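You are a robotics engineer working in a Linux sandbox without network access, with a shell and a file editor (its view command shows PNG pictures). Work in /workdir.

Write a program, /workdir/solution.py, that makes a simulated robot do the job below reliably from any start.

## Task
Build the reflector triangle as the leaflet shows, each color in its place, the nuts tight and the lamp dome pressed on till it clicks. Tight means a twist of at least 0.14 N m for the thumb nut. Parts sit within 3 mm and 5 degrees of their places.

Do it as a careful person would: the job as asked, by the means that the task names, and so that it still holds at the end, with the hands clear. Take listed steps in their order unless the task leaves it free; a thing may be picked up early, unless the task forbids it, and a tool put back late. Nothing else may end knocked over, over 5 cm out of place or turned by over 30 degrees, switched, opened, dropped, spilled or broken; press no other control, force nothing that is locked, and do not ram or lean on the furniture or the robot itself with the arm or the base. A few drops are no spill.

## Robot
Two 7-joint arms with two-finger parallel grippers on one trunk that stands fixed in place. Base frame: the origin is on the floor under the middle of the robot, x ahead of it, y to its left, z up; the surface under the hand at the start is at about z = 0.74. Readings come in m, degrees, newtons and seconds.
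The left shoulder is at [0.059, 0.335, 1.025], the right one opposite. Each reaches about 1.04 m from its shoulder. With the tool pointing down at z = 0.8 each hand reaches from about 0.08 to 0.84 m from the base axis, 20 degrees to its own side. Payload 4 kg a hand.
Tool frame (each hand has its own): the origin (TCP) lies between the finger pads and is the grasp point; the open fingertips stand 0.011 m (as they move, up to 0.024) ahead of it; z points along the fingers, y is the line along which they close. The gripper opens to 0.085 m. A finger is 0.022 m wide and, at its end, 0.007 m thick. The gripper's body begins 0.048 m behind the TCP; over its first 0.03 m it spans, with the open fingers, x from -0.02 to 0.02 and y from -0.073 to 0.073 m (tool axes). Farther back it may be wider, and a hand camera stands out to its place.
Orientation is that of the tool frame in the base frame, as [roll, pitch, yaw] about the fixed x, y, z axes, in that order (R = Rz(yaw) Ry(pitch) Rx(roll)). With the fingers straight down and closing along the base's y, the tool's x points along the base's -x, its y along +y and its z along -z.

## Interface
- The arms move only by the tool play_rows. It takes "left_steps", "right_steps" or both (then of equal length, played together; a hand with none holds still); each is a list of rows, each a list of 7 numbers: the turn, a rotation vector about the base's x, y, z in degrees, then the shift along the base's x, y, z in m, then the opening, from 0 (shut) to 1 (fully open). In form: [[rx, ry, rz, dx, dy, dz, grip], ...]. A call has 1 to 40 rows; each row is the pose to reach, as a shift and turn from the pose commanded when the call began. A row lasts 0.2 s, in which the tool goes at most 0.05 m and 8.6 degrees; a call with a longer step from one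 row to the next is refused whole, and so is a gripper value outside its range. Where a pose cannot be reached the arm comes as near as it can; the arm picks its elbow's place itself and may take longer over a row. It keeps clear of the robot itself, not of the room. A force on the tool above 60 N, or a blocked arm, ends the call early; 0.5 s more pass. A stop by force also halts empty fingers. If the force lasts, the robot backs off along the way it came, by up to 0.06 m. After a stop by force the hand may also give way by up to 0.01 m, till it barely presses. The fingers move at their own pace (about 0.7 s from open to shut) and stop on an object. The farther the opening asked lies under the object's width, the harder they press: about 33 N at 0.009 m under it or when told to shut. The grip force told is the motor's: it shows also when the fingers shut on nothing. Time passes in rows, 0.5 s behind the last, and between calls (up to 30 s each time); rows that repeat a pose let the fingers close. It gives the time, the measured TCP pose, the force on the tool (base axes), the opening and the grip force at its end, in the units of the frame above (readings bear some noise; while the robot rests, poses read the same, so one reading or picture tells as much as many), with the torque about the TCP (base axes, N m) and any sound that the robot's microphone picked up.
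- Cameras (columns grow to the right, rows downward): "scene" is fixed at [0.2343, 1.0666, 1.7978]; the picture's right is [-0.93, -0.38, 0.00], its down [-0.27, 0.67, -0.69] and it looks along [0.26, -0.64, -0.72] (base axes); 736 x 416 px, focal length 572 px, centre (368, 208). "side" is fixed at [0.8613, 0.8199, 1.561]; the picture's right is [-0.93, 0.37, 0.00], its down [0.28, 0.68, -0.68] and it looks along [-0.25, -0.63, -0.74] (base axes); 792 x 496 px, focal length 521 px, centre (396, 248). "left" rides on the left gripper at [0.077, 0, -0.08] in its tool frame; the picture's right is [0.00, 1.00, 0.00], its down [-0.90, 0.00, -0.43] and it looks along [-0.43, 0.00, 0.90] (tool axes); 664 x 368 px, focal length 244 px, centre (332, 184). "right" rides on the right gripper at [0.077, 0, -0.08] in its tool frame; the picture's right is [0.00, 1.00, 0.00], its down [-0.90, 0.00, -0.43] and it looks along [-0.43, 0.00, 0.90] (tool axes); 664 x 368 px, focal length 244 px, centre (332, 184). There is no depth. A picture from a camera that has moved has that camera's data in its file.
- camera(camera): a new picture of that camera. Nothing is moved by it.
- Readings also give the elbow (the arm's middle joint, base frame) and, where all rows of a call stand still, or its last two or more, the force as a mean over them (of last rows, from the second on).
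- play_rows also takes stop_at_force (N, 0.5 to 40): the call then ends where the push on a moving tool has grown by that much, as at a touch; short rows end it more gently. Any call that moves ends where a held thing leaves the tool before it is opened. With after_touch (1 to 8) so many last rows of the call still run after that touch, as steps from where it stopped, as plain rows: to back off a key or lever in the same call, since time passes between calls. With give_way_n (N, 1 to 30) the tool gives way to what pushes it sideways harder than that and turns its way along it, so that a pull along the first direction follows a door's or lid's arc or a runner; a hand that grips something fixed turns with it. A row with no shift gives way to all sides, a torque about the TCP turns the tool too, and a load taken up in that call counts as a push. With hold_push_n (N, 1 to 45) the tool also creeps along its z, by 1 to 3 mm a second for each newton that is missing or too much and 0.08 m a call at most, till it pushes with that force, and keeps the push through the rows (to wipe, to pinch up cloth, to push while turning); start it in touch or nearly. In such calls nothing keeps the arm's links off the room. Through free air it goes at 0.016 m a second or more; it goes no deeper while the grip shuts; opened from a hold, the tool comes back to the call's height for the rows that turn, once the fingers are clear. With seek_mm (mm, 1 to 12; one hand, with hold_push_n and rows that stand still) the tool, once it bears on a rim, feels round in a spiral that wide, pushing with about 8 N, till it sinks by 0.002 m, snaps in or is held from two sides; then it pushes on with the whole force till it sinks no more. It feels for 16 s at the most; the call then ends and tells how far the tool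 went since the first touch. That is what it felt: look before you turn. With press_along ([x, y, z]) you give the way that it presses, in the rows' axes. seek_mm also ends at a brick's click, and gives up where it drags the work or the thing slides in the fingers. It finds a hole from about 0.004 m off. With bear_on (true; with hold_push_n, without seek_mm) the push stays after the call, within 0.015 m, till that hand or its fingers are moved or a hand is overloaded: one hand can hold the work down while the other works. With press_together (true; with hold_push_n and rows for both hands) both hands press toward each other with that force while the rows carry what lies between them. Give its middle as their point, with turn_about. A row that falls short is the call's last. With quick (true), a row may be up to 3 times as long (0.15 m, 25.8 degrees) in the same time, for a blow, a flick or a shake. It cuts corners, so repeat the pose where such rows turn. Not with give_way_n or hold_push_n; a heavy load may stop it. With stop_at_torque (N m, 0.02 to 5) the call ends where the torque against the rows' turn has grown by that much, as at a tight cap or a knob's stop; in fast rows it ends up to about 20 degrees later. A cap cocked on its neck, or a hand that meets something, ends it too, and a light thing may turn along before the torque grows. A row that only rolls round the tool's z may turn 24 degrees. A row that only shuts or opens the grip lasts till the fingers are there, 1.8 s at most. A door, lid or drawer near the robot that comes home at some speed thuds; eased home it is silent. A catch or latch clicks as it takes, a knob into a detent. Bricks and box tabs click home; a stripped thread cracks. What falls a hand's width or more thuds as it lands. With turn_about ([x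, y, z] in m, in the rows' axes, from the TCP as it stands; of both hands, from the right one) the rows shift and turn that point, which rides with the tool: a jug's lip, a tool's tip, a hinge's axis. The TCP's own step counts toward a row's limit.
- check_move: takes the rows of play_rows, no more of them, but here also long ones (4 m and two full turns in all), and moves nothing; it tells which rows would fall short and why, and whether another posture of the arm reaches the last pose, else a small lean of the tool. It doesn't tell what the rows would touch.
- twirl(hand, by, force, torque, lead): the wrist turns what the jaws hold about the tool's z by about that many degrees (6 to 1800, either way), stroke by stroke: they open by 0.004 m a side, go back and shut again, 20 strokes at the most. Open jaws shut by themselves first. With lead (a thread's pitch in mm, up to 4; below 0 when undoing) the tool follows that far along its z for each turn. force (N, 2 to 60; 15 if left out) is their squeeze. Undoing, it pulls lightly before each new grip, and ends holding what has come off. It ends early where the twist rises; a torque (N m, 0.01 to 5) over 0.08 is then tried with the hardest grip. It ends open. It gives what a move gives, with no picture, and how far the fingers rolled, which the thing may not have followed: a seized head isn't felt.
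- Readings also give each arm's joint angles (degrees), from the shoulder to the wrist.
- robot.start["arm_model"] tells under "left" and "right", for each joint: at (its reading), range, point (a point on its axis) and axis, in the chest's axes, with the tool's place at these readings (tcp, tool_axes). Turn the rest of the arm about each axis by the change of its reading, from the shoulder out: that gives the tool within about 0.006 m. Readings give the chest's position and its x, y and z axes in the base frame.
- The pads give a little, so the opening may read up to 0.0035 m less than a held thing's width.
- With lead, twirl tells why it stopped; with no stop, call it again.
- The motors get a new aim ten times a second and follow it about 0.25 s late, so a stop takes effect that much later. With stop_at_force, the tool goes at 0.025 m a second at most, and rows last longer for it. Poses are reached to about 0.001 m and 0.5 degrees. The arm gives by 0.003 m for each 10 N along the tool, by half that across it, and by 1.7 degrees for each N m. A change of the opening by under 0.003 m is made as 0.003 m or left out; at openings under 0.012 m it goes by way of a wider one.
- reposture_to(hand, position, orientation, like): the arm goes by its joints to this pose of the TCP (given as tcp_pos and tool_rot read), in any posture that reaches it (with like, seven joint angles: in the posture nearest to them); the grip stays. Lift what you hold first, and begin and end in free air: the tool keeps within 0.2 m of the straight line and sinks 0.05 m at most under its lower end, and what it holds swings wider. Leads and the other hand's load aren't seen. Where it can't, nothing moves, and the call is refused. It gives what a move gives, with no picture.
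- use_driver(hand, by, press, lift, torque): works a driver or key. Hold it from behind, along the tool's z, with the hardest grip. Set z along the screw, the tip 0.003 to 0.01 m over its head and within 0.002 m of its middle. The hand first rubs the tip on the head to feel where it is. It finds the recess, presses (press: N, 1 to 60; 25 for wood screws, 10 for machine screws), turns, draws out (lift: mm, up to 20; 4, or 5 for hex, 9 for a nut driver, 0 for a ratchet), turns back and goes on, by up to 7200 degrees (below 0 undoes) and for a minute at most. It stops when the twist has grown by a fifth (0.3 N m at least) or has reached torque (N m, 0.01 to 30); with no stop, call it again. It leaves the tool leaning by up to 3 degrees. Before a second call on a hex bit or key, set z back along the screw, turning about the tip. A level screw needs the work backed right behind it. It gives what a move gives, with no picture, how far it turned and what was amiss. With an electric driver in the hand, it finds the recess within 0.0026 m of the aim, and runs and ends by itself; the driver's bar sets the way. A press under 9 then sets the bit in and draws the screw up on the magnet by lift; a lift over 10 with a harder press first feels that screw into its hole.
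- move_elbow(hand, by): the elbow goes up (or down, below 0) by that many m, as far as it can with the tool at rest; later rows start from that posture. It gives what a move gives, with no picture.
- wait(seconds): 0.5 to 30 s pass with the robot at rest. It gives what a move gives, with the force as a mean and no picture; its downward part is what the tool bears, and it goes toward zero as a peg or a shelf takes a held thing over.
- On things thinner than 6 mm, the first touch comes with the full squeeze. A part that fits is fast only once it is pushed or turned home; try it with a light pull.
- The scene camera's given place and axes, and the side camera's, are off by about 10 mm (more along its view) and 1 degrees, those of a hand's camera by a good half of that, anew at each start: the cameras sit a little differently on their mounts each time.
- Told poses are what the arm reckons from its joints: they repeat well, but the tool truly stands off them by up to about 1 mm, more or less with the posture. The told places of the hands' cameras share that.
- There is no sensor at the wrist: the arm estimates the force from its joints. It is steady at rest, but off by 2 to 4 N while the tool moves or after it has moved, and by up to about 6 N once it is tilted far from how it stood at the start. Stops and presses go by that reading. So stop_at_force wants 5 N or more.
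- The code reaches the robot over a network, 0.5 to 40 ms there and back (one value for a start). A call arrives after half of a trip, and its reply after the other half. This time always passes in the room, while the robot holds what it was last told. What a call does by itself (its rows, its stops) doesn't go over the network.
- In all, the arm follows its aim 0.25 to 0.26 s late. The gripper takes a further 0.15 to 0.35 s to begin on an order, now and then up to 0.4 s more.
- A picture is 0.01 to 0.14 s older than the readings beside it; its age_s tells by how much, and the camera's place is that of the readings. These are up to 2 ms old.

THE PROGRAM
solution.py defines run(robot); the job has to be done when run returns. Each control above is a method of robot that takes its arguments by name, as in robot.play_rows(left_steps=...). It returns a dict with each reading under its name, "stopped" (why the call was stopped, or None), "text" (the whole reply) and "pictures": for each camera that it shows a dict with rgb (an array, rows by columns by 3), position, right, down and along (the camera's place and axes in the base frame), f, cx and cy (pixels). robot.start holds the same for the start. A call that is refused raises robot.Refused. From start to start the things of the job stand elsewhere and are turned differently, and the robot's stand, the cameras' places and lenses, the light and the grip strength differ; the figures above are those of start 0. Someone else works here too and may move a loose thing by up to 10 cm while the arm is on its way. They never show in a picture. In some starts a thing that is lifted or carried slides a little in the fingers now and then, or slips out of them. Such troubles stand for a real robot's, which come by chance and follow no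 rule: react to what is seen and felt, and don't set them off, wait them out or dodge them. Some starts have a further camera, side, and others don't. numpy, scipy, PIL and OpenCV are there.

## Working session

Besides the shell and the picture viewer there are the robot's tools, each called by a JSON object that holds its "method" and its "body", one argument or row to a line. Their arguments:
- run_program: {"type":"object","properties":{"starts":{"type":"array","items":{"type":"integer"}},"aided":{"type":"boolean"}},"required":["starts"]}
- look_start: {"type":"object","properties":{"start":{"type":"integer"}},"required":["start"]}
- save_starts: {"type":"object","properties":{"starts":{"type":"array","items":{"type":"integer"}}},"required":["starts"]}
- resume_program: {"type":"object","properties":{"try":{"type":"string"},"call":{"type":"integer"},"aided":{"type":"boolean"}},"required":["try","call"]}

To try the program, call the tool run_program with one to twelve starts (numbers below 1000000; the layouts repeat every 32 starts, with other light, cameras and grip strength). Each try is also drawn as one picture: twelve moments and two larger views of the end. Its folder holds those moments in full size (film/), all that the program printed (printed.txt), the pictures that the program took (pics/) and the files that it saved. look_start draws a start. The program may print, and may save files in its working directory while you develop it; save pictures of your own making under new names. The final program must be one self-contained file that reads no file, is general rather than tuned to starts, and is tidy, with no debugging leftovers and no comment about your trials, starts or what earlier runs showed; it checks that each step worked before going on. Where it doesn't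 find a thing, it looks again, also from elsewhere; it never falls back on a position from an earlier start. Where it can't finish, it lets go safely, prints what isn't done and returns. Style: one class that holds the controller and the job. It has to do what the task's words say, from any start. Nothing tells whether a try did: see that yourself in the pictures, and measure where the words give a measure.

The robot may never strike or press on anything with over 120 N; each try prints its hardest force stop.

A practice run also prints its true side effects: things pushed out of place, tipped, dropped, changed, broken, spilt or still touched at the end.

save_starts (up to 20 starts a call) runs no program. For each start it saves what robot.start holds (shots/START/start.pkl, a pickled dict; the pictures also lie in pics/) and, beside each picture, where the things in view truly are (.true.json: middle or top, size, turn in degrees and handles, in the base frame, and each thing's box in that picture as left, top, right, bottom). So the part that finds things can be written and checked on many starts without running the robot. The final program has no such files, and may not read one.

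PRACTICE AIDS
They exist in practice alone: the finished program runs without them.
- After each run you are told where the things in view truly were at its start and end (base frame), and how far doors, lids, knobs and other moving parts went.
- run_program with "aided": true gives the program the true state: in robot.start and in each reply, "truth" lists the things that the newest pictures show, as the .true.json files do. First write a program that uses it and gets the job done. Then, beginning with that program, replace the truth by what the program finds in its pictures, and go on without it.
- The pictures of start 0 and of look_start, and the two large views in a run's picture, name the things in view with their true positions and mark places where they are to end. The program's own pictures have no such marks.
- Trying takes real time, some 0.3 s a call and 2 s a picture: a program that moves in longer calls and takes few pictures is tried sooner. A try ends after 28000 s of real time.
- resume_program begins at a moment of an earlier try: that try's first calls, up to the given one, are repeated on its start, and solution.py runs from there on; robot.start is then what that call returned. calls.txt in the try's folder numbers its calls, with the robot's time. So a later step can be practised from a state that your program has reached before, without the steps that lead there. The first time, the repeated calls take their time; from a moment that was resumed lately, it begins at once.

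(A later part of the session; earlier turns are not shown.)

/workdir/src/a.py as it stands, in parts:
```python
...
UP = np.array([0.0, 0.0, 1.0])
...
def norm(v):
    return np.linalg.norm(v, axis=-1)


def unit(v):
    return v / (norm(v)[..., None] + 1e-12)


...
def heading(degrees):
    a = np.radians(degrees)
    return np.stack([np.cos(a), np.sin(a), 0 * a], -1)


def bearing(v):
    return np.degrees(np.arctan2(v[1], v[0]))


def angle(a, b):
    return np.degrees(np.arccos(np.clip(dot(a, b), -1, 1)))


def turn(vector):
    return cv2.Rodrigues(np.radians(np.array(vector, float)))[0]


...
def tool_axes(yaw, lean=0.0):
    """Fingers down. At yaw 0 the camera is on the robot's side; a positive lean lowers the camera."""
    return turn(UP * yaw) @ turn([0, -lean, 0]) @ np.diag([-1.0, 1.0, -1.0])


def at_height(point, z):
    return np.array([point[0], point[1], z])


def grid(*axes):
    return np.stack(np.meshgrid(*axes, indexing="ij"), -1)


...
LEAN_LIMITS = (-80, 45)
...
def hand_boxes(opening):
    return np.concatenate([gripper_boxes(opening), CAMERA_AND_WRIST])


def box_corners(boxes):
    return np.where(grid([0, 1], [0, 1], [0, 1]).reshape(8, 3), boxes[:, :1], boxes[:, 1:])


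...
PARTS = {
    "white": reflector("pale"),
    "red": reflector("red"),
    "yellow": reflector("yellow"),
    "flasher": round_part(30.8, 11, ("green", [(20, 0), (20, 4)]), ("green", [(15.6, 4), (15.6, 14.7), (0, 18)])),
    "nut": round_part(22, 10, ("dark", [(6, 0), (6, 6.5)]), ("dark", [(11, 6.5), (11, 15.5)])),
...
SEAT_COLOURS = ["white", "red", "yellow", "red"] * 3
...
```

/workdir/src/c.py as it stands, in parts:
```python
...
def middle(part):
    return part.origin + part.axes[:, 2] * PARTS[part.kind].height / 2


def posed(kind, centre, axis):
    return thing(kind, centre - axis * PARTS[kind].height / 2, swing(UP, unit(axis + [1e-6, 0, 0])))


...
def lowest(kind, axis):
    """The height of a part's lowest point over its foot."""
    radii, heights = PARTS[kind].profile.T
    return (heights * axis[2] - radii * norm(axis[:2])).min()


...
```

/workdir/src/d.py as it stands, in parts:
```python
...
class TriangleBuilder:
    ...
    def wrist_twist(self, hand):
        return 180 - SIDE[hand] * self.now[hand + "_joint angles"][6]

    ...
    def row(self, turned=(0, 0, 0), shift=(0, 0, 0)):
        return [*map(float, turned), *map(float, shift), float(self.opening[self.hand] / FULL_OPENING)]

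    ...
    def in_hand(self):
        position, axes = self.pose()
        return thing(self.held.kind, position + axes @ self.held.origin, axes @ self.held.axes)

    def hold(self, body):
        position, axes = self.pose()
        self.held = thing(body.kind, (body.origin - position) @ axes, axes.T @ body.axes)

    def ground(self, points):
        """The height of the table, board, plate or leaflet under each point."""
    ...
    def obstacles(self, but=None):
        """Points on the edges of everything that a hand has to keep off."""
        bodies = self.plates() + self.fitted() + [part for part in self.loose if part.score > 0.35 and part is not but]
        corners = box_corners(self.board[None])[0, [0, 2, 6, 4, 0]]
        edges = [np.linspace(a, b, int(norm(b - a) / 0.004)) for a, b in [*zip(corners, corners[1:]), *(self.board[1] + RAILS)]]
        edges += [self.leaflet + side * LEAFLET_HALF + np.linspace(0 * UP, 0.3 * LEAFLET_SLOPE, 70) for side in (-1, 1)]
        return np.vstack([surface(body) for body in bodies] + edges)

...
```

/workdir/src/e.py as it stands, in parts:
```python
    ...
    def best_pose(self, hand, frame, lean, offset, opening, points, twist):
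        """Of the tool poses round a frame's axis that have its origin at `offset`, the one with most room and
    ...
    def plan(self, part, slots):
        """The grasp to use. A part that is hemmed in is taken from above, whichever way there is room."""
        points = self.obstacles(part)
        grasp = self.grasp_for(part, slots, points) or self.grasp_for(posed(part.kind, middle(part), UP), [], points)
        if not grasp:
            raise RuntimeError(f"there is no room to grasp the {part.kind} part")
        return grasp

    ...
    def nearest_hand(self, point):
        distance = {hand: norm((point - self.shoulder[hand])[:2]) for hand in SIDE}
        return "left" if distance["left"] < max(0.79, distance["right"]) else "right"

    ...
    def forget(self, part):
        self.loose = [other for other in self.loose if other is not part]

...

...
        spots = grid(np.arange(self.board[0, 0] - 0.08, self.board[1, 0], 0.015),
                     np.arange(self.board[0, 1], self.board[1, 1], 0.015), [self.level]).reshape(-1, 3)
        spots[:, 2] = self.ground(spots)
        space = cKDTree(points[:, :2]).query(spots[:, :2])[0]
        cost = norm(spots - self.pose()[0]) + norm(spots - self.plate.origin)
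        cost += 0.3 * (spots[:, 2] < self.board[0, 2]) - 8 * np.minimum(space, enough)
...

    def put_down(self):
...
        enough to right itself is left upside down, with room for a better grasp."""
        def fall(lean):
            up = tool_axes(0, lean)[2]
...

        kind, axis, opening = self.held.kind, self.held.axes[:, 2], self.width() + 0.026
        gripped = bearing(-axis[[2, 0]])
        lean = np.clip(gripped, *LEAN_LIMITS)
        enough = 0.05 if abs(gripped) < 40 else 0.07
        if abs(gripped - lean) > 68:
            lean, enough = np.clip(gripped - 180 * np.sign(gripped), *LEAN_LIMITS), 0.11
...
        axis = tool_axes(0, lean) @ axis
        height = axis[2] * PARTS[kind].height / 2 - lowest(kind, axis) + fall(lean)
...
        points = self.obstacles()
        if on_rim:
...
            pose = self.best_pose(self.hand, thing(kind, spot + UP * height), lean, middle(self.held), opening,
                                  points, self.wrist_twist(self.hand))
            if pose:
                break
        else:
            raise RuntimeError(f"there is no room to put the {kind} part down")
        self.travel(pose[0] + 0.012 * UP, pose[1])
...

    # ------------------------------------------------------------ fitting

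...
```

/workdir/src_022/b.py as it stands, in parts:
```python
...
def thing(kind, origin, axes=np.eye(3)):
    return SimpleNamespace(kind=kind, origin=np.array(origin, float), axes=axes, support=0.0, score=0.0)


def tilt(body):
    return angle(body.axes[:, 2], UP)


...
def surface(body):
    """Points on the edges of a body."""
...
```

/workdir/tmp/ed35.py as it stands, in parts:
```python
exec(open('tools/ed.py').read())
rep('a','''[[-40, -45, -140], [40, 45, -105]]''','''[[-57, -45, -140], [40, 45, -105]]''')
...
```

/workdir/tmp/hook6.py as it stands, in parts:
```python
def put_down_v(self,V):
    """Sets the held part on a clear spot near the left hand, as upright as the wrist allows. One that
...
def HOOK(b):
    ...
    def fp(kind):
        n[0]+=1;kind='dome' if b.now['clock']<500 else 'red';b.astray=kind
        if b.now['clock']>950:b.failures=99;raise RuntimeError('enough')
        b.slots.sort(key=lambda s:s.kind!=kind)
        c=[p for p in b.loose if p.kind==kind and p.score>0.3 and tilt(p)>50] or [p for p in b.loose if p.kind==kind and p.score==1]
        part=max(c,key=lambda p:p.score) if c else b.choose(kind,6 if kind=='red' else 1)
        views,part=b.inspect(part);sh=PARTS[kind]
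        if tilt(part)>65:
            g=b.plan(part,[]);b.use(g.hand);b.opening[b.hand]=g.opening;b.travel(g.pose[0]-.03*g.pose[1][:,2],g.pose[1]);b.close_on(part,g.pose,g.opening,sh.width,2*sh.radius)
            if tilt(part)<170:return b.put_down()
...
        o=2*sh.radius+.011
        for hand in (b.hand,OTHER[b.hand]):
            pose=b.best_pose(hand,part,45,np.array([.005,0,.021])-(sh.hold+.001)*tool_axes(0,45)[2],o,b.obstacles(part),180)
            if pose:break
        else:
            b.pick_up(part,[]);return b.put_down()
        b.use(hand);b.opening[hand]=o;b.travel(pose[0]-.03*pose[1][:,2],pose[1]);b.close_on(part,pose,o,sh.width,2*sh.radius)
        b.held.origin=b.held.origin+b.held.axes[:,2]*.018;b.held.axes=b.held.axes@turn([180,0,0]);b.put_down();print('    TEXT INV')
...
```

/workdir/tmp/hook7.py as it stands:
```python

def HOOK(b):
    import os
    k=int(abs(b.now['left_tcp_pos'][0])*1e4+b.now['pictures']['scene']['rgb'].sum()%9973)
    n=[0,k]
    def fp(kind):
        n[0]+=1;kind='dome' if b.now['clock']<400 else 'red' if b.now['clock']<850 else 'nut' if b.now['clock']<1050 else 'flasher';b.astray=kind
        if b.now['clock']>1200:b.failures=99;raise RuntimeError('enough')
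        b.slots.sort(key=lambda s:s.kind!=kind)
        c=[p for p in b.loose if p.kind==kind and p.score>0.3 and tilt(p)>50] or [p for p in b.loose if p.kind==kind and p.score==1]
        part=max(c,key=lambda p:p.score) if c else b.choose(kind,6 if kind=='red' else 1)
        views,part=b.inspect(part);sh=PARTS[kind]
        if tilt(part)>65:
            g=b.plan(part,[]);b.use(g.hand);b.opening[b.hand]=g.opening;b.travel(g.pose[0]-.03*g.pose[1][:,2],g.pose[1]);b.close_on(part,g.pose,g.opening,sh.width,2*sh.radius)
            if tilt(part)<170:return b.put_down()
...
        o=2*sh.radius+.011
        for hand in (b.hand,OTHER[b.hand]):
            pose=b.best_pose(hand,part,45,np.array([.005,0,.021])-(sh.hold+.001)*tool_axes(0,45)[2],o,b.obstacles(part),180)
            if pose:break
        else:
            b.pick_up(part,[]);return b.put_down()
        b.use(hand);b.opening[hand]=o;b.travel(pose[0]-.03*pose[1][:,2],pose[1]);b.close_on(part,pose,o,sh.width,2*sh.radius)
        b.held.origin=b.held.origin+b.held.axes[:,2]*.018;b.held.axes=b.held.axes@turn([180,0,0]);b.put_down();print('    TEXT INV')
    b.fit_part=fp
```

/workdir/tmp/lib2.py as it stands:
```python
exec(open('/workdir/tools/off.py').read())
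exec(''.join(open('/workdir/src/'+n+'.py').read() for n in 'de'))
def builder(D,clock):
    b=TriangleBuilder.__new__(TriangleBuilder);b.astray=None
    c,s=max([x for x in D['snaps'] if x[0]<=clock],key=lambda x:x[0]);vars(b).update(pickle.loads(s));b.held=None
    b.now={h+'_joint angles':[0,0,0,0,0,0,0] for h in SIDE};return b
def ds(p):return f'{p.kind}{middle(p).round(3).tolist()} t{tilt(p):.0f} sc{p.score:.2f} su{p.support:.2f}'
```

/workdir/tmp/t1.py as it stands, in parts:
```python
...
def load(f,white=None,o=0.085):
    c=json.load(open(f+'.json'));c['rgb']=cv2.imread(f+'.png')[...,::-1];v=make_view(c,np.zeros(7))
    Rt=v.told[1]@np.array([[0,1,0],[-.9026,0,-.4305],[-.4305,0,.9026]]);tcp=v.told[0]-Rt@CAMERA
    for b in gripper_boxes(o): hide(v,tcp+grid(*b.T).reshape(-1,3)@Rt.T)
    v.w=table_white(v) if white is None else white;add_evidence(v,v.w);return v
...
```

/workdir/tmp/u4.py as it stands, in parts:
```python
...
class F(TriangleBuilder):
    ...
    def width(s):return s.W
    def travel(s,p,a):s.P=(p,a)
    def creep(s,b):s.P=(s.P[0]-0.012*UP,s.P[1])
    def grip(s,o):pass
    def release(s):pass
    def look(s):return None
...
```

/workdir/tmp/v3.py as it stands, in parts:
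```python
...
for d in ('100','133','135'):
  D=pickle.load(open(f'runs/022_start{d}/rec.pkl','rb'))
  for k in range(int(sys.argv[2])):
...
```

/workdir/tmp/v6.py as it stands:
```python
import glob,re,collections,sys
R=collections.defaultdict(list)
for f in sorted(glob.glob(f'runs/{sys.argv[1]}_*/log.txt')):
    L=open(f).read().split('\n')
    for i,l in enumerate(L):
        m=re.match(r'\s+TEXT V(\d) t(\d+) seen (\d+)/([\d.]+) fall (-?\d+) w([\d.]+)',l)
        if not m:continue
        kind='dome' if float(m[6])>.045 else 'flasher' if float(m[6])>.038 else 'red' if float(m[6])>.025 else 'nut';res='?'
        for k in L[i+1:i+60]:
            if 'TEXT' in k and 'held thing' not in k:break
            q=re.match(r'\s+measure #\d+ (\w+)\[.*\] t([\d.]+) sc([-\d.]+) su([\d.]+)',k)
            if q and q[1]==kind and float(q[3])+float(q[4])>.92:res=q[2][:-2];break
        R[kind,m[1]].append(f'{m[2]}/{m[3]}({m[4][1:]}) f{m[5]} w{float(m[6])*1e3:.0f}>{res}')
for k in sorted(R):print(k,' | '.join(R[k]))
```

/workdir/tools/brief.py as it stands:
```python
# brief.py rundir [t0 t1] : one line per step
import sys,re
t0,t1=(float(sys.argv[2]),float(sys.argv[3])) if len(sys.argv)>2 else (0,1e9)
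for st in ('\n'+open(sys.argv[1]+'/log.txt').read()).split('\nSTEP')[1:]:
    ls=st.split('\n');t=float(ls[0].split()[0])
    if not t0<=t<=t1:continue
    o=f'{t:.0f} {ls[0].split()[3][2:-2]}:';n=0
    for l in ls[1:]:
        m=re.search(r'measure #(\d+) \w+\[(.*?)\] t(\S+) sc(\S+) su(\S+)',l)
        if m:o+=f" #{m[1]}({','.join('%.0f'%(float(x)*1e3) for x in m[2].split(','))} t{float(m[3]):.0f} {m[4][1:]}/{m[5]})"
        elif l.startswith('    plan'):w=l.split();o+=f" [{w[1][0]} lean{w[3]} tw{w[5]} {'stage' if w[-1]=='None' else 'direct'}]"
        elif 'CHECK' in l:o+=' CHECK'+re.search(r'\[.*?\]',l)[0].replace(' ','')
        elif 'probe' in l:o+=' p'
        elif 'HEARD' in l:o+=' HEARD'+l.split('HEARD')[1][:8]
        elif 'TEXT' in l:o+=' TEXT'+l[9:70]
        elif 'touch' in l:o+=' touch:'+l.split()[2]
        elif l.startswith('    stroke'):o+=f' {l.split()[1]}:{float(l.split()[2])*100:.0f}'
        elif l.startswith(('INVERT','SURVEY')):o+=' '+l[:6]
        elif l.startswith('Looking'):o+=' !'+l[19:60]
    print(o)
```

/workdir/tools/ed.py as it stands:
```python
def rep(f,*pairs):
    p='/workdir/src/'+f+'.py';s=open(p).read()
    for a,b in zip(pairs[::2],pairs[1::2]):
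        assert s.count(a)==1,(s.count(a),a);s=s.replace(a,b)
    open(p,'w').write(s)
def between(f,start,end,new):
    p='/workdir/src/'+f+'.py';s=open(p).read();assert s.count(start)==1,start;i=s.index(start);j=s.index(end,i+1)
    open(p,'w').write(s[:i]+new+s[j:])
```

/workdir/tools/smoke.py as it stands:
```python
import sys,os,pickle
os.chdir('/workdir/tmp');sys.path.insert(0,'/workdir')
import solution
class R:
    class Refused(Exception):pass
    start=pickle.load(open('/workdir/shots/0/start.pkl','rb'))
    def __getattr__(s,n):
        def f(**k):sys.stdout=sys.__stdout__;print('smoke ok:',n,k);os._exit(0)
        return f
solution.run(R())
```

View /workdir/tmp/m.png

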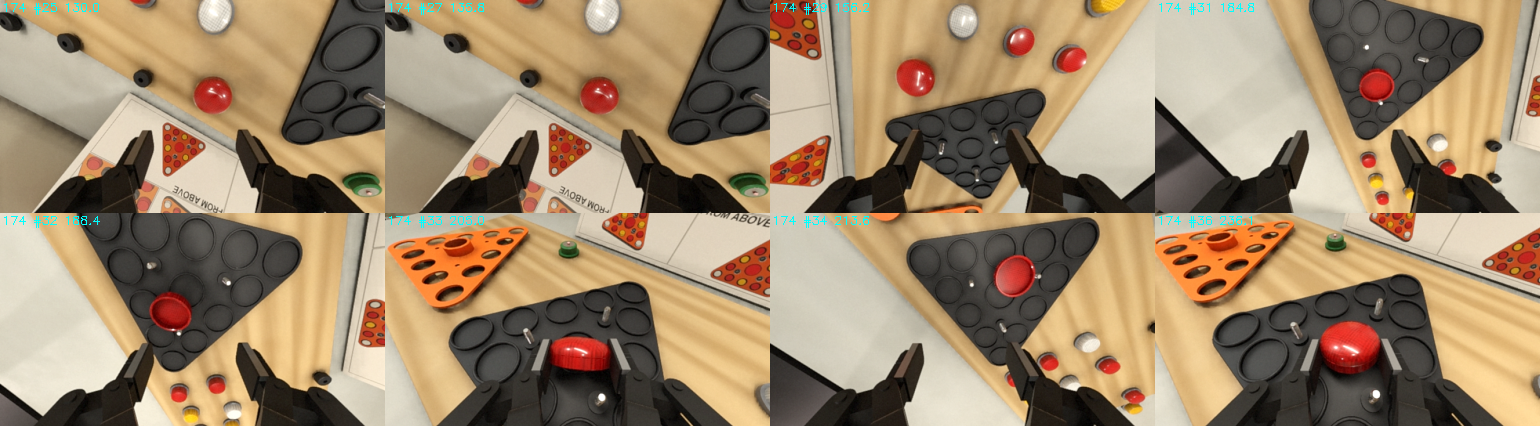

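```bash
cd /workdir
cat > tmp/ed36.py <<'EOF'
exec(open('tools/ed.py').read())
between('e','    def put_down(self','    # ------------------------------------------------------------ fitting','''    def clear_spots(self, points, enough):
        """Free spots within the left hand's reach, the handiest first; `enough` is the space wished for round them."""
        spots = grid(np.arange(self.board[0, 0] - 0.08, self.board[1, 0], 0.015),
                     np.arange(self.board[0, 1], self.board[1, 1], 0.015), [self.level]).reshape(-1, 3)
        spots[:, 2] = self.ground(spots)
        space = cKDTree(points[:, :2]).query(spots[:, :2])[0]
        cost = norm(spots - self.pose()[0]) + norm(spots - self.plate.origin)
        cost += 0.3 * (spots[:, 2] < self.board[0, 2]) - 8 * np.minimum(space, enough)
        usable = ((space > 0.04) & (spots[:, 2] <= self.board[0, 2])
                  & (abs(norm((spots - self.shoulder["left"])[:, :2]) - 0.55) < 0.2))
        return spots[usable][np.argsort(cost[usable])]

    def put_down(self):
        """Sets the held part on a clear spot, as upright as the wrist allows. One that cannot be turned far
        enough to right itself is left upside down, with room for a better grasp."""
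        def fall(lean):
            up = tool_axes(0, lean)[2]
            return max((surface(self.held) @ up).min() - (box_corners(hand_boxes(self.width())) @ up).min() + 0.0015, 0)

        kind, axis, opening = self.held.kind, self.held.axes[:, 2], self.width() + 0.026
        gripped = bearing(-axis[[2, 0]])
        lean = np.clip(gripped, *LEAN_LIMITS)
        enough = 0.05 if abs(gripped) < 40 else 0.07
        if abs(gripped - lean) > 68:
            lean, enough = np.clip(gripped - 180 * np.sign(gripped), *LEAN_LIMITS), 0.11
        lean = min(lean * np.linspace(1, 0.87, 14), key=fall)
        axis = tool_axes(0, lean) @ axis
        height = axis[2] * PARTS[kind].height / 2 - lowest(kind, axis) + fall(lean)
        on_rim = 40 < angle(axis, UP) < 85 and not fall(lean)
        points = self.obstacles()
        if on_rim:
            points = np.vstack([points, points + 0.015 * UP])
        for spot in self.clear_spots(points, enough):
            pose = self.best_pose(self.hand, thing(kind, spot + UP * height), lean, middle(self.held), opening,
                                  points, self.wrist_twist(self.hand))
            if pose:
                break
        else:
            raise RuntimeError(f"there is no room to put the {kind} part down")
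        self.travel(pose[0] + 0.012 * UP, pose[1])
        self.creep(-UP * (0.012 if fall(lean) or on_rim else 0.016))
        if on_rim:  # Drawn along with its rim pressed down, the part turns upright between the pads.
            back = -unit(at_height(axis, 0))
            self.play([self.row(shift=back * 0.002 * max(i, 0)) for i in range(-3, 10)], hold_push_n=16, press_along=[0, 0, -1])
        part = self.in_hand()
        part.score, self.held = 1.0, None
        self.loose.append(part)
        self.grip(opening - 0.008)
        self.release()

''')
EOF
python3 tmp/ed36.py
python3 - <<'EOF'
h=open('tmp/hook6.py').read();h=h[h.index('\ndef HOOK'):]
h=h.replace("n[1]+=1;return put_down_v(b,4+n[1]%2)","w=b.width();b.put_down();print(f'    TEXT V6 t{tilt(b.loose[-1]):.0f} seen 0/0.0 fall 0 w{w}');return")
h=h.replace("kind='dome' if b.now['clock']<500 else 'red'","kind='dome' if b.now['clock']<400 else 'red' if b.now['clock']<850 else 'nut' if b.now['clock']<1050 else 'flasher'").replace('>950','>1200')
open('tmp/hook7.py','w').write(h)
s=open('tmp/v6.py').read().replace("kind='dome' if float(m[6])>.045 else 'red'","kind='dome' if float(m[6])>.045 else 'flasher' if float(m[6])>.038 else 'red' if float(m[6])>.025 else 'nut'");open('tmp/v6.py','w').write(s)
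import glob,re
for f in sorted(glob.glob('runs/02[24]_*/log.txt')):
    t=open(f).read();c=[float(x) for x in re.search(r'CAL left.*back\[([\d.]+), ([-\d.]+)',t).groups()]
    n=sum(abs(float(a)-c[0])+abs(float(b)-c[1])<.03 for a,b in re.findall(r'measure #\d+ (?:white|red|yellow)\[([\d.]+), ([-\d.]+)',t));print(f[14:17],n,end='; ')
EOF
HOOK=tmp/hook7.py CAP=2400 python3 tools/build.py dev none 40 && python3 -u tools/smoke.py 2>&1 | tail -1 | cut -c1-60; sed -i 's/    def look(s):return None/    def look(s):return None\n    def play(s,*a,**k):pass/' tmp/u4.py tmp/v3.py; (timeout 400 python3 -u tmp/u4.py 1 | grep '!!!' ) & timeout 500 python3 -u tmp/v3.py 2 25; wait
```

```text
100 0; 133 0; 135 0; 137 0; 138 0; 144 0; 158 0; 81/ 0; 168 0; 171 0; 172 0; 173 0; 174 0; 175 0; 178 2; 179 0; 180 0; 181 0; 182 0; 184 0; smoke ok: reposture_to {'hand': 'left', 'position': [0.47866
{('dome', 0): '5/5', ('dome', 180): '1/1', ('flasher', 0): '3/3', ('flasher', 105): '5/5', ('flasher', 170): '1/1', ('nut', 0): '5/5', ('nut', 52): '4/4', ('nut', 90): '3/3', ('nut', 180): '3/3', ('red', 0): '5/5', ('red', 105): '4/4', ('red', 170): '7/7', ('white', 0): '4/4', ('white', 105): '1/1', ('white', 170): '2/2', ('yellow', 0): '5/5', ('yellow', 105): '13/13', ('yellow', 170): '4/4'}
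```

{"method": "run_program", "body": {
  "starts": [168,174,180],
  "aided": true
}}

```text
start 168: the program ran to its end; ended at 1239 s after 685 calls; force stops 0; side effects: none; picture: runs/028_start168/film.png
truly, at the start (base frame, m): back plate middle [0.606, 0.22, 0.764], turned -90.0 degrees; white round reflector middle [0.606, -0.026, 0.758], turned -44.0 degrees; red round reflector middle [0.502, 0.048, 0.758], turned -90.0 degrees; yellow round reflector middle [0.792, -0.095, 0.749], turned -66.0 degrees; red round reflector middle [0.53, -0.181, 0.758], turned 174.0 degrees; white round reflector middle [0.412, -0.12, 0.749], turned 111.0 degrees; red round reflector middle [0.787, -0.201, 0.749], turned -55.0 degrees; yellow round reflector middle [0.502, -0.019, 0.758], turned -90.0 degrees; red round reflector middle [0.572, 0.048, 0.758], turned -90.0 degrees; white round reflector middle [0.642, 0.048, 0.758], turned -90.0 degrees; red round reflector middle [0.502, -0.086, 0.758], turned -90.0 degrees; yellow round reflector middle [0.572, -0.086, 0.758], turned -90.0 degrees; red round reflector middle [0.654, -0.16, 0.758], turned -42.0 degrees; flasher unit middle [0.712, 0.355, 0.758], turned -90.0 degrees; orange face plate middle [0.501, 0.544, 0.762], turned 55.0 degrees; thumb nut middle [0.717, 0.01, 0.757], turned -90.0 degrees
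truly, at the end (base frame, m): back plate middle [0.605, 0.22, 0.764], turned -90.0 degrees; white round reflector middle [0.606, -0.026, 0.758], turned -44.0 degrees; red round reflector middle [0.385, 0.624, 0.755], turned -99.0 degrees; yellow round reflector middle [0.792, -0.095, 0.749], turned -66.0 degrees; red round reflector middle [0.53, -0.181, 0.758], turned 174.0 degrees; white round reflector middle [0.412, -0.12, 0.749], turned 111.0 degrees; red round reflector middle [0.787, -0.201, 0.749], turned -55.0 degrees; yellow round reflector middle [0.502, -0.019, 0.758], turned -90.0 degrees; red round reflector middle [0.572, 0.048, 0.758], turned -90.0 degrees; white round reflector middle [0.642, 0.048, 0.758], turned -90.0 degrees; red round reflector middle [0.48, -0.122, 0.758], turned -92.0 degrees; yellow round reflector middle [0.572, -0.086, 0.758], turned -90.0 degrees; red round reflector middle [0.654, -0.16, 0.758], turned -42.0 degrees; flasher unit middle [0.725, 0.309, 0.758], turned 84.0 degrees; orange face plate middle [0.501, 0.544, 0.762], turned 55.0 degrees; thumb nut middle [0.717, 0.01, 0.757], turned -90.0 degrees
filled 0 fast 0 clock 1239.0 real 1305 ['422s the fingers did not close on the red part', '1223s enough']

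start 174: the program ran to its end; ended at 1226 s after 705 calls; force stops 0; side effects: none; picture: runs/028_start174/film.png
truly, at the start (base frame, m): back plate middle [0.606, 0.07, 0.764], turned -90.0 degrees; white round reflector middle [0.585, -0.183, 0.758], turned 17.0 degrees; red round reflector middle [0.502, -0.102, 0.758], turned -90.0 degrees; yellow round reflector middle [0.676, -0.362, 0.749], turned 89.0 degrees; red round reflector middle [0.559, -0.402, 0.749], turned 76.0 degrees; white round reflector middle [0.439, -0.341, 0.755], turned 39.0 degrees; red round reflector middle [0.658, -0.178, 0.758], turned 121.0 degrees; yellow round reflector middle [0.502, -0.169, 0.758], turned -90.0 degrees; red round reflector middle [0.572, -0.102, 0.758], turned -90.0 degrees; white round reflector middle [0.642, -0.102, 0.758], turned -90.0 degrees; red round reflector middle [0.502, -0.236, 0.758], turned -90.0 degrees; yellow round reflector middle [0.572, -0.236, 0.758], turned -90.0 degrees; red round reflector middle [0.68, -0.301, 0.758], turned 150.0 degrees; flasher unit middle [0.712, 0.205, 0.758], turned -90.0 degrees; orange face plate middle [0.606, 0.34, 0.765], turned -90.0 degrees; thumb nut middle [0.746, -0.144, 0.757], turned -7.0 degrees
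truly, at the end (base frame, m): back plate middle [0.606, 0.07, 0.764], turned -90.0 degrees; white round reflector middle [0.585, -0.183, 0.758], turned 17.0 degrees; red round reflector middle [0.639, 0.199, 0.758], turned -104.0 degrees; yellow round reflector middle [0.676, -0.362, 0.749], turned 89.0 degrees; red round reflector middle [0.558, -0.401, 0.749], turned 77.0 degrees; white round reflector middle [0.439, -0.341, 0.755], turned 38.0 degrees; red round reflector middle [0.658, -0.178, 0.758], turned 121.0 degrees; yellow round reflector middle [0.502, -0.169, 0.758], turned -90.0 degrees; red round reflector middle [0.573, -0.102, 0.758], turned -90.0 degrees; white round reflector middle [0.642, -0.102, 0.758], turned -90.0 degrees; red round reflector middle [0.802, 0.449, 0.749], turned -153.0 degrees; yellow round reflector middle [0.572, -0.236, 0.758], turned -90.0 degrees; red round reflector middle [0.68, -0.301, 0.758], turned 150.0 degrees; flasher unit middle [0.697, 0.248, 0.758], turned 149.0 degrees; orange face plate middle [0.606, 0.34, 0.765], turned -90.0 degrees; thumb nut middle [0.746, -0.144, 0.757], turned -7.0 degrees
filled 0 fast 0 clock 1225.8 real 1382 ['230s the dome part is not where it was seen', '282s the dome part is not where it was seen', '456s there is no room to put the red part down', '492s there is no room to put the red part down', '598s there is no room to put the red part down', '638s there is no room to put the red part down', '677s there is no room to put the red part down', '715s there is no room to put the red part down', '758s there is no room to put the red part down', '801s there is no room to put the red part down', '829s the red part is not where it was seen', '883s it found no way there; nothing moved',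 '934s the nut part is not where it was seen', '1097s the fingers met something on their way to the flasher part', '1210s enough']

start 180: the program ran to its end; ended at 1240 s after 682 calls; force stops 0; side effects: none; picture: runs/028_start180/film.png
truly, at the start (base frame, m): back plate middle [0.656, 0.17, 0.764], turned -90.0 degrees; white round reflector middle [0.657, -0.066, 0.758], turned 98.0 degrees; red round reflector middle [0.552, -0.002, 0.758], turned -90.0 degrees; yellow round reflector middle [0.692, -0.136, 0.758], turned -90.0 degrees; red round reflector middle [0.575, -0.208, 0.758], turned -114.0 degrees; white round reflector middle [0.603, -0.295, 0.749], turned -53.0 degrees; red round reflector middle [0.724, -0.235, 0.758], turned 32.0 degrees; yellow round reflector middle [0.552, -0.069, 0.758], turned -90.0 degrees; red round reflector middle [0.622, -0.002, 0.758], turned -90.0 degrees; white round reflector middle [0.692, -0.002, 0.758], turned -90.0 degrees; red round reflector middle [0.552, -0.136, 0.758], turned -90.0 degrees; yellow round reflector middle [0.636, -0.124, 0.758], turned 19.0 degrees; red round reflector middle [0.749, -0.165, 0.758], turned 18.0 degrees; flasher unit middle [0.762, 0.305, 0.758], turned -90.0 degrees; orange face plate middle [0.656, 0.44, 0.765], turned -90.0 degrees; thumb nut middle [0.739, -0.051, 0.757], turned 9.0 degrees
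truly, at the end (base frame, m): back plate middle [0.656, 0.17, 0.764], turned -90.0 degrees; white round reflector middle [0.657, -0.066, 0.758], turned 98.0 degrees; red round reflector middle [0.725, 0.353, 0.758], turned -82.0 degrees; yellow round reflector middle [0.692, -0.136, 0.758], turned -90.0 degrees; red round reflector middle [0.575, -0.208, 0.758], turned -114.0 degrees; white round reflector middle [0.603, -0.295, 0.749], turned -53.0 degrees; red round reflector middle [0.724, -0.235, 0.758], turned 32.0 degrees; yellow round reflector middle [0.552, -0.069, 0.758], turned -90.0 degrees; red round reflector middle [0.622, -0.002, 0.758], turned -90.0 degrees; white round reflector middle [0.692, -0.002, 0.758], turned -90.0 degrees; red round reflector middle [0.552, -0.136, 0.758], turned -90.0 degrees; yellow round reflector middle [0.636, -0.124, 0.758], turned 19.0 degrees; red round reflector middle [0.428, 0.489, 0.749], turned -78.0 degrees; flasher unit middle [0.746, 0.528, 0.766], turned -33.0 degrees; orange face plate middle [0.656, 0.44, 0.765], turned -90.0 degrees; thumb nut middle [0.747, 0.084, 0.76], turned 170.0 degrees
filled 0 fast 0 clock 1239.9 real 1263 ['200s the dome part is not where it was seen', '489s there is no room to grasp the red part', '526s the fingers did not close on the red part', '1223s enough']
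```

```bash
cd /workdir; python3 tmp/v6.py 028 | sed 's#/0(.0) f0##g'
```

```text
('dome', '6') 61 w49>0 | 62 w49>0 | 61 w49>0 | 62 w49>? | 61 w49>180 | 61 w48>0 | 61 w49>0 | 62 w48>0 | 62 w49>0
('flasher', '6') 66 w40>? | 66 w40>0
```

```bash
cd /workdir; python3 tools/brief.py runs/028_start174 400 900 | cut -c1-190 | head -8;  python3 tools/brief.py runs/028_start168 400 1050 | cut -c1-130 | head -22
```

```text
436 dome: #52(502,-103,749 t0 .83/0.78) !e is no room to put the red part down. touch:let_go
474 red: #56(502,-237,749 t0 .79/0.88) !e is no room to put the red part down. touch:let_go
511 red: #60(502,-103,749 t0 .74/0.83) TEXTINV
544 red: #62(728,416,767 t113 .74/0.96) [l lean68 tw284 stage]
575 red: #64(638,199,749 t0 .72/0.80) !e is no room to put the red part down. touch:let_go
616 red: #68(680,-301,748 t0 .78/0.86) !e is no room to put the red part down. touch:let_go
658 red: #72(558,-402,739 t0 .67/0.83) !e is no room to put the red part down. touch:let_go
696 red: #76(557,-400,740 t0 .56/0.87) !e is no room to put the red part down. touch:let_go
404 dome: #41(501,-86,749 t0 .82/0.77) !fingers did not close on the red part.
436 red: #45(501,49,749 t0 .72/0.81) TEXTINV
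472 red: #47(387,618,758 t113 .66/0.94) [l lean68 tw256 stage]
502 red: #49(618,381,749 t0 .79/0.80) TEXTINV
536 red: #51(389,618,757 t113 .66/0.94) [l lean68 tw258 stage]
566 red: #53(619,379,749 t0 .78/0.78) TEXTINV
601 red: #55(383,615,758 t113 .70/0.95) [l lean68 tw250 stage]
631 red: #57(619,380,749 t0 .73/0.79) TEXTINV
665 red: #59(391,617,758 t113 .67/0.95) [l lean68 tw260 stage]
695 red: #61(619,381,749 t0 .79/0.76) TEXTINV
729 red: #63(388,618,758 t113 .75/0.92) [l lean68 tw256 stage]
759 red: #65(619,380,749 t0 .77/0.76) TEXTINV
793 red: #67(394,621,758 t113 .68/0.93) [l lean68 tw263 stage]
823 red: #69(619,381,748 t0 .77/0.74) TEXTINV
859 red: #71(742,-39,748 t0 .91/1.00) TEXTINV
897 nut: #73(700,110,759 t90 .70/0.85) [l lean45 tw88 stage]
922 nut: #75(693,111,749 t0 .92/1.00) TEXTINV
946 nut: #77(693,112,759 t91 .69/0.88) [l lean46 tw279 stage]
977 nut: #79(694,113,748 t0 .95/1.00) TEXTINV
1006 nut: #81(690,100,748 t0 .94/1.00) TEXTINV
1043 nut: #83(698,109,761 t89 .66/0.81) [r lean44 tw72 stage]
```

```bash
cd /workdir && grep -h "^SURVEY" runs/024_*/log.txt | cut -c1-150 | sort -u -k2,3 | head -5; cat > tmp/ed37.py <<'EOF'
exec(open('tools/ed.py').read())
between('e','    def clear_spots(','    def put_down(self','''    def clear_spots(self, points, enough):
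        """Free spots, the handiest for the left hand first; `enough` is the space wished for round them."""
        spots = grid(np.arange(self.board[0, 0] - 0.08, self.board[1, 0], 0.015),
                     np.arange(self.table[0] + 0.12, self.board[1, 1], 0.015), [self.level]).reshape(-1, 3)
        spots[:, 2] = self.ground(spots)
        space = cKDTree(points[:, :2]).query(spots[:, :2])[0]
        cost = norm(spots - self.pose()[0]) + norm(spots - self.plate.origin) - 8 * np.minimum(space, enough)
        cost += 0.3 * (spots[:, 2] < self.board[0, 2]) + 3 * (abs(norm((spots - self.shoulder["left"])[:, :2]) - 0.55) > 0.2)
        usable = (space > 0.04) & (spots[:, 2] <= self.board[0, 2])
        return spots[usable][np.argsort(cost[usable])]

''')
EOF
python3 tmp/ed37.py
cat > tmp/v7.py <<'EOF'
exec(open('tmp/v3.py').read().split('rng=')[0])
rng=np.random.default_rng(int(sys.argv[1]))
for d in sorted(glob.glob('runs/02[24]_*'))[int(sys.argv[1])%2::2]:
  D=pickle.load(open(d+'/rec.pkl','rb'));o=d[-3:]+' '
  for k in range(5):
    b=builder(D,125);b.__class__=F
    c=[p for p in b.loose if p.kind in SEAT_COLOURS and p.score>.5];p=c[rng.integers(len(c))];b.forget(p)
    t=rng.choice([180,180,113]);ax=turn(t*heading(rng.uniform(0,360)))@UP;m=middle(p);m[2]=b.ground(surface(p)).max()+ax[2]*.009-lowest('red',ax);p=posed(p.kind,m,ax);t0=time.time()
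    try:
        b.hand=b.nearest_hand(m);g=b.plan(p,[]);b.hand=g.hand;b.P=g.pose;b.W=.036;b.hold(p);b.put_down();q=b.loose[-1]
        o+=f'| t{t} {g.hand[0]} >t{tilt(q):.0f} {q.origin[0]:.2f},{q.origin[1]:.2f} {time.time()-t0:.0f}s '
    except RuntimeError as e:o+=f'| t{t} {m[:2].round(2)} !!!'+str(e)[12:28]+f' {time.time()-t0:.0f}s'
  print(o)
EOF
timeout 550 python3 -u tmp/v7.py 0 > tmp/o0.txt & timeout 550 python3 -u tmp/v7.py 1; wait; cat tmp/o0.txt
```

```text
SURVEY [[0.445, -0.139, 0.749], [0.765, 0.679, 0.749]] [0.773  0.271  0.7403] (np.float64(-0.37199999999999966), np.float64(0.9080000000000015))
SURVEY [[0.445, -0.189, 0.749], [0.765, 0.629, 0.749]] [0.773  0.183  0.7398] (np.float64(-0.4199999999999997), np.float64(0.8640000000000014))
SURVEY [[0.445, -0.239, 0.749], [0.765, 0.579, 0.749]] [0.773  0.169  0.7401] (np.float64(-0.47199999999999975), np.float64(0.8080000000000014))
SURVEY [[0.447, -0.189, 0.749], [0.767, 0.629, 0.749]] [0.775  0.215  0.7397] (np.float64(-0.4239999999999997), np.float64(0.8600000000000014))
SURVEY [[0.447, -0.237, 0.749], [0.767, 0.581, 0.749]] [0.775  0.169  0.7398] (np.float64(-0.47199999999999975), np.float64(0.8120000000000014))
133 | t180 l >t64 0.41,0.08 0s | t180 l >t65 0.42,0.14 0s | t180 l >t64 0.41,0.05 0s | t113 r >t17 0.58,-0.14 0s | t180 l >t64 0.41,0.07 0s 
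137 | t113 r >t9 0.64,0.10 0s | t180 r >t64 0.39,-0.05 1s | t180 l >t64 0.38,0.08 1s | t180 l >t64 0.38,0.08 1s | t180 r >t62 0.39,-0.05 1s 
144 | t113 r >t10 0.62,-0.01 0s | t180 l >t64 0.36,0.07 0s | t113 l >t5 0.64,-0.14 0s | t180 r >t64 0.38,-0.08 0s | t180 l >t64 0.36,0.07 0s 
t81 | t180 r >t64 0.36,-0.07 0s | t180 r >t64 0.36,-0.07 0s | t180 l >t64 0.38,0.08 0s | t180 r >t64 0.36,-0.07 0s | t180 l >t64 0.38,0.08 0s 
171 | t180 r >t64 0.38,-0.07 0s | t180 l >t64 0.37,0.08 0s | t113 l >t9 0.64,0.04 0s | t180 l >t64 0.37,0.08 0s | t180 r >t64 0.37,-0.07 0s 
173 | t113 l >t9 0.50,-0.09 0s | t180 r >t62 0.38,-0.09 0s | t180 l >t64 0.38,0.08 0s | t113 l >t9 0.67,-0.06 0s | t113 r >t2 0.53,-0.14 0s 
175 | t180 l >t64 0.41,0.04 0s | t180 l >t64 0.41,0.04 0s | t113 r >t18 0.42,-0.12 0s | t180 l >t64 0.41,0.04 0s | t113 r >t2 0.63,-0.12 0s 
179 | t180 r >t62 0.58,-0.14 0s | t113 l >t10 0.63,-0.11 0s | t180 l >t64 0.41,0.10 0s | t113 r >t9 0.69,0.09 0s | t113 l >t9 0.69,0.09 0s 
181 | t180 l >t64 0.38,0.08 0s | t113 r >t7 0.62,0.24 0s | t113 r >t9 0.58,-0.03 0s | t113 r >t10 0.58,-0.20 0s | t180 r >t64 0.38,-0.08 0s 
184 | t113 r >t9 0.51,-0.14 0s | t180 r >t64 0.38,-0.07 0s | t180 l >t64 0.38,0.08 0s | t180 l >t64 0.38,0.08 0s | t180 l >t64 0.38,0.08 0s 
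100 | t180 l >t64 0.37,0.08 0s | t180 l >t64 0.37,0.08 0s | t113 l >t9 0.50,-0.07 0s | t180 r >t180 0.65,0.07 1s | t180 l >t64 0.37,0.08 0s 
135 | t113 r >t18 0.77,0.15 0s | t113 r >t9 0.70,-0.03 0s | t113 r >t5 0.55,-0.17 0s | t113 l >t10 0.62,-0.09 0s | t180 r >t64 0.41,-0.08 0s 
138 | t180 r >t71 0.56,-0.21 0s | t113 r >t9 0.64,0.04 0s | t180 l >t64 0.38,0.08 1s | t113 r >t9 0.65,-0.02 0s | t113 r >t10 0.65,-0.00 0s 
158 | t113 r >t18 0.78,0.20 0s | t180 r >t62 0.41,-0.05 0s | t180 r >t62 0.41,-0.05 0s | t180 r >t64 0.42,-0.14 0s | t113 r >t41 0.41,-0.03 0s 
168 | t180 r >t64 0.50,-0.28 1s | t180 r >t64 0.50,-0.28 1s | t180 l >t64 0.38,0.08 1s | t180 l >t64 0.38,0.08 1s | t180 l >t64 0.38,0.08 1s 
172 | t113 r >t18 0.66,-0.09 0s | t113 r >t9 0.70,-0.03 0s | t180 l >t64 0.42,0.13 0s | t180 l >t64 0.41,0.07 0s | t180 l >t64 0.42,0.13 0s 
174 | t180 l >t64 0.38,0.08 0s | t180 r >t64 0.37,-0.07 0s | t180 l >t64 0.38,0.08 0s | t180 l >t64 0.38,0.08 0s | t180 l >t64 0.38,0.08 0s 
178 | t180 l >t64 0.41,0.08 0s | t180 l >t64 0.41,0.03 0s | t180 l >t64 0.41,0.05 0s | t180 l >t64 0.41,0.03 0s | t113 l >t5 0.55,-0.07 0s 
180 | t113 l >t10 0.62,-0.13 0s | t180 l >t64 0.41,0.05 0s | t180 l >t65 0.41,0.09 0s | t113 r >t9 0.70,0.07 0s | t180 r >t64 0.41,-0.04 0s 
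182 | t113 r >t9 0.63,-0.07 0s | t180 r >t64 0.38,-0.08 1s | t113 r >t10 0.67,-0.01 0s | t180 l >t64 0.36,0.07 0s | t113 l >t9 0.50,-0.04 0s 
```

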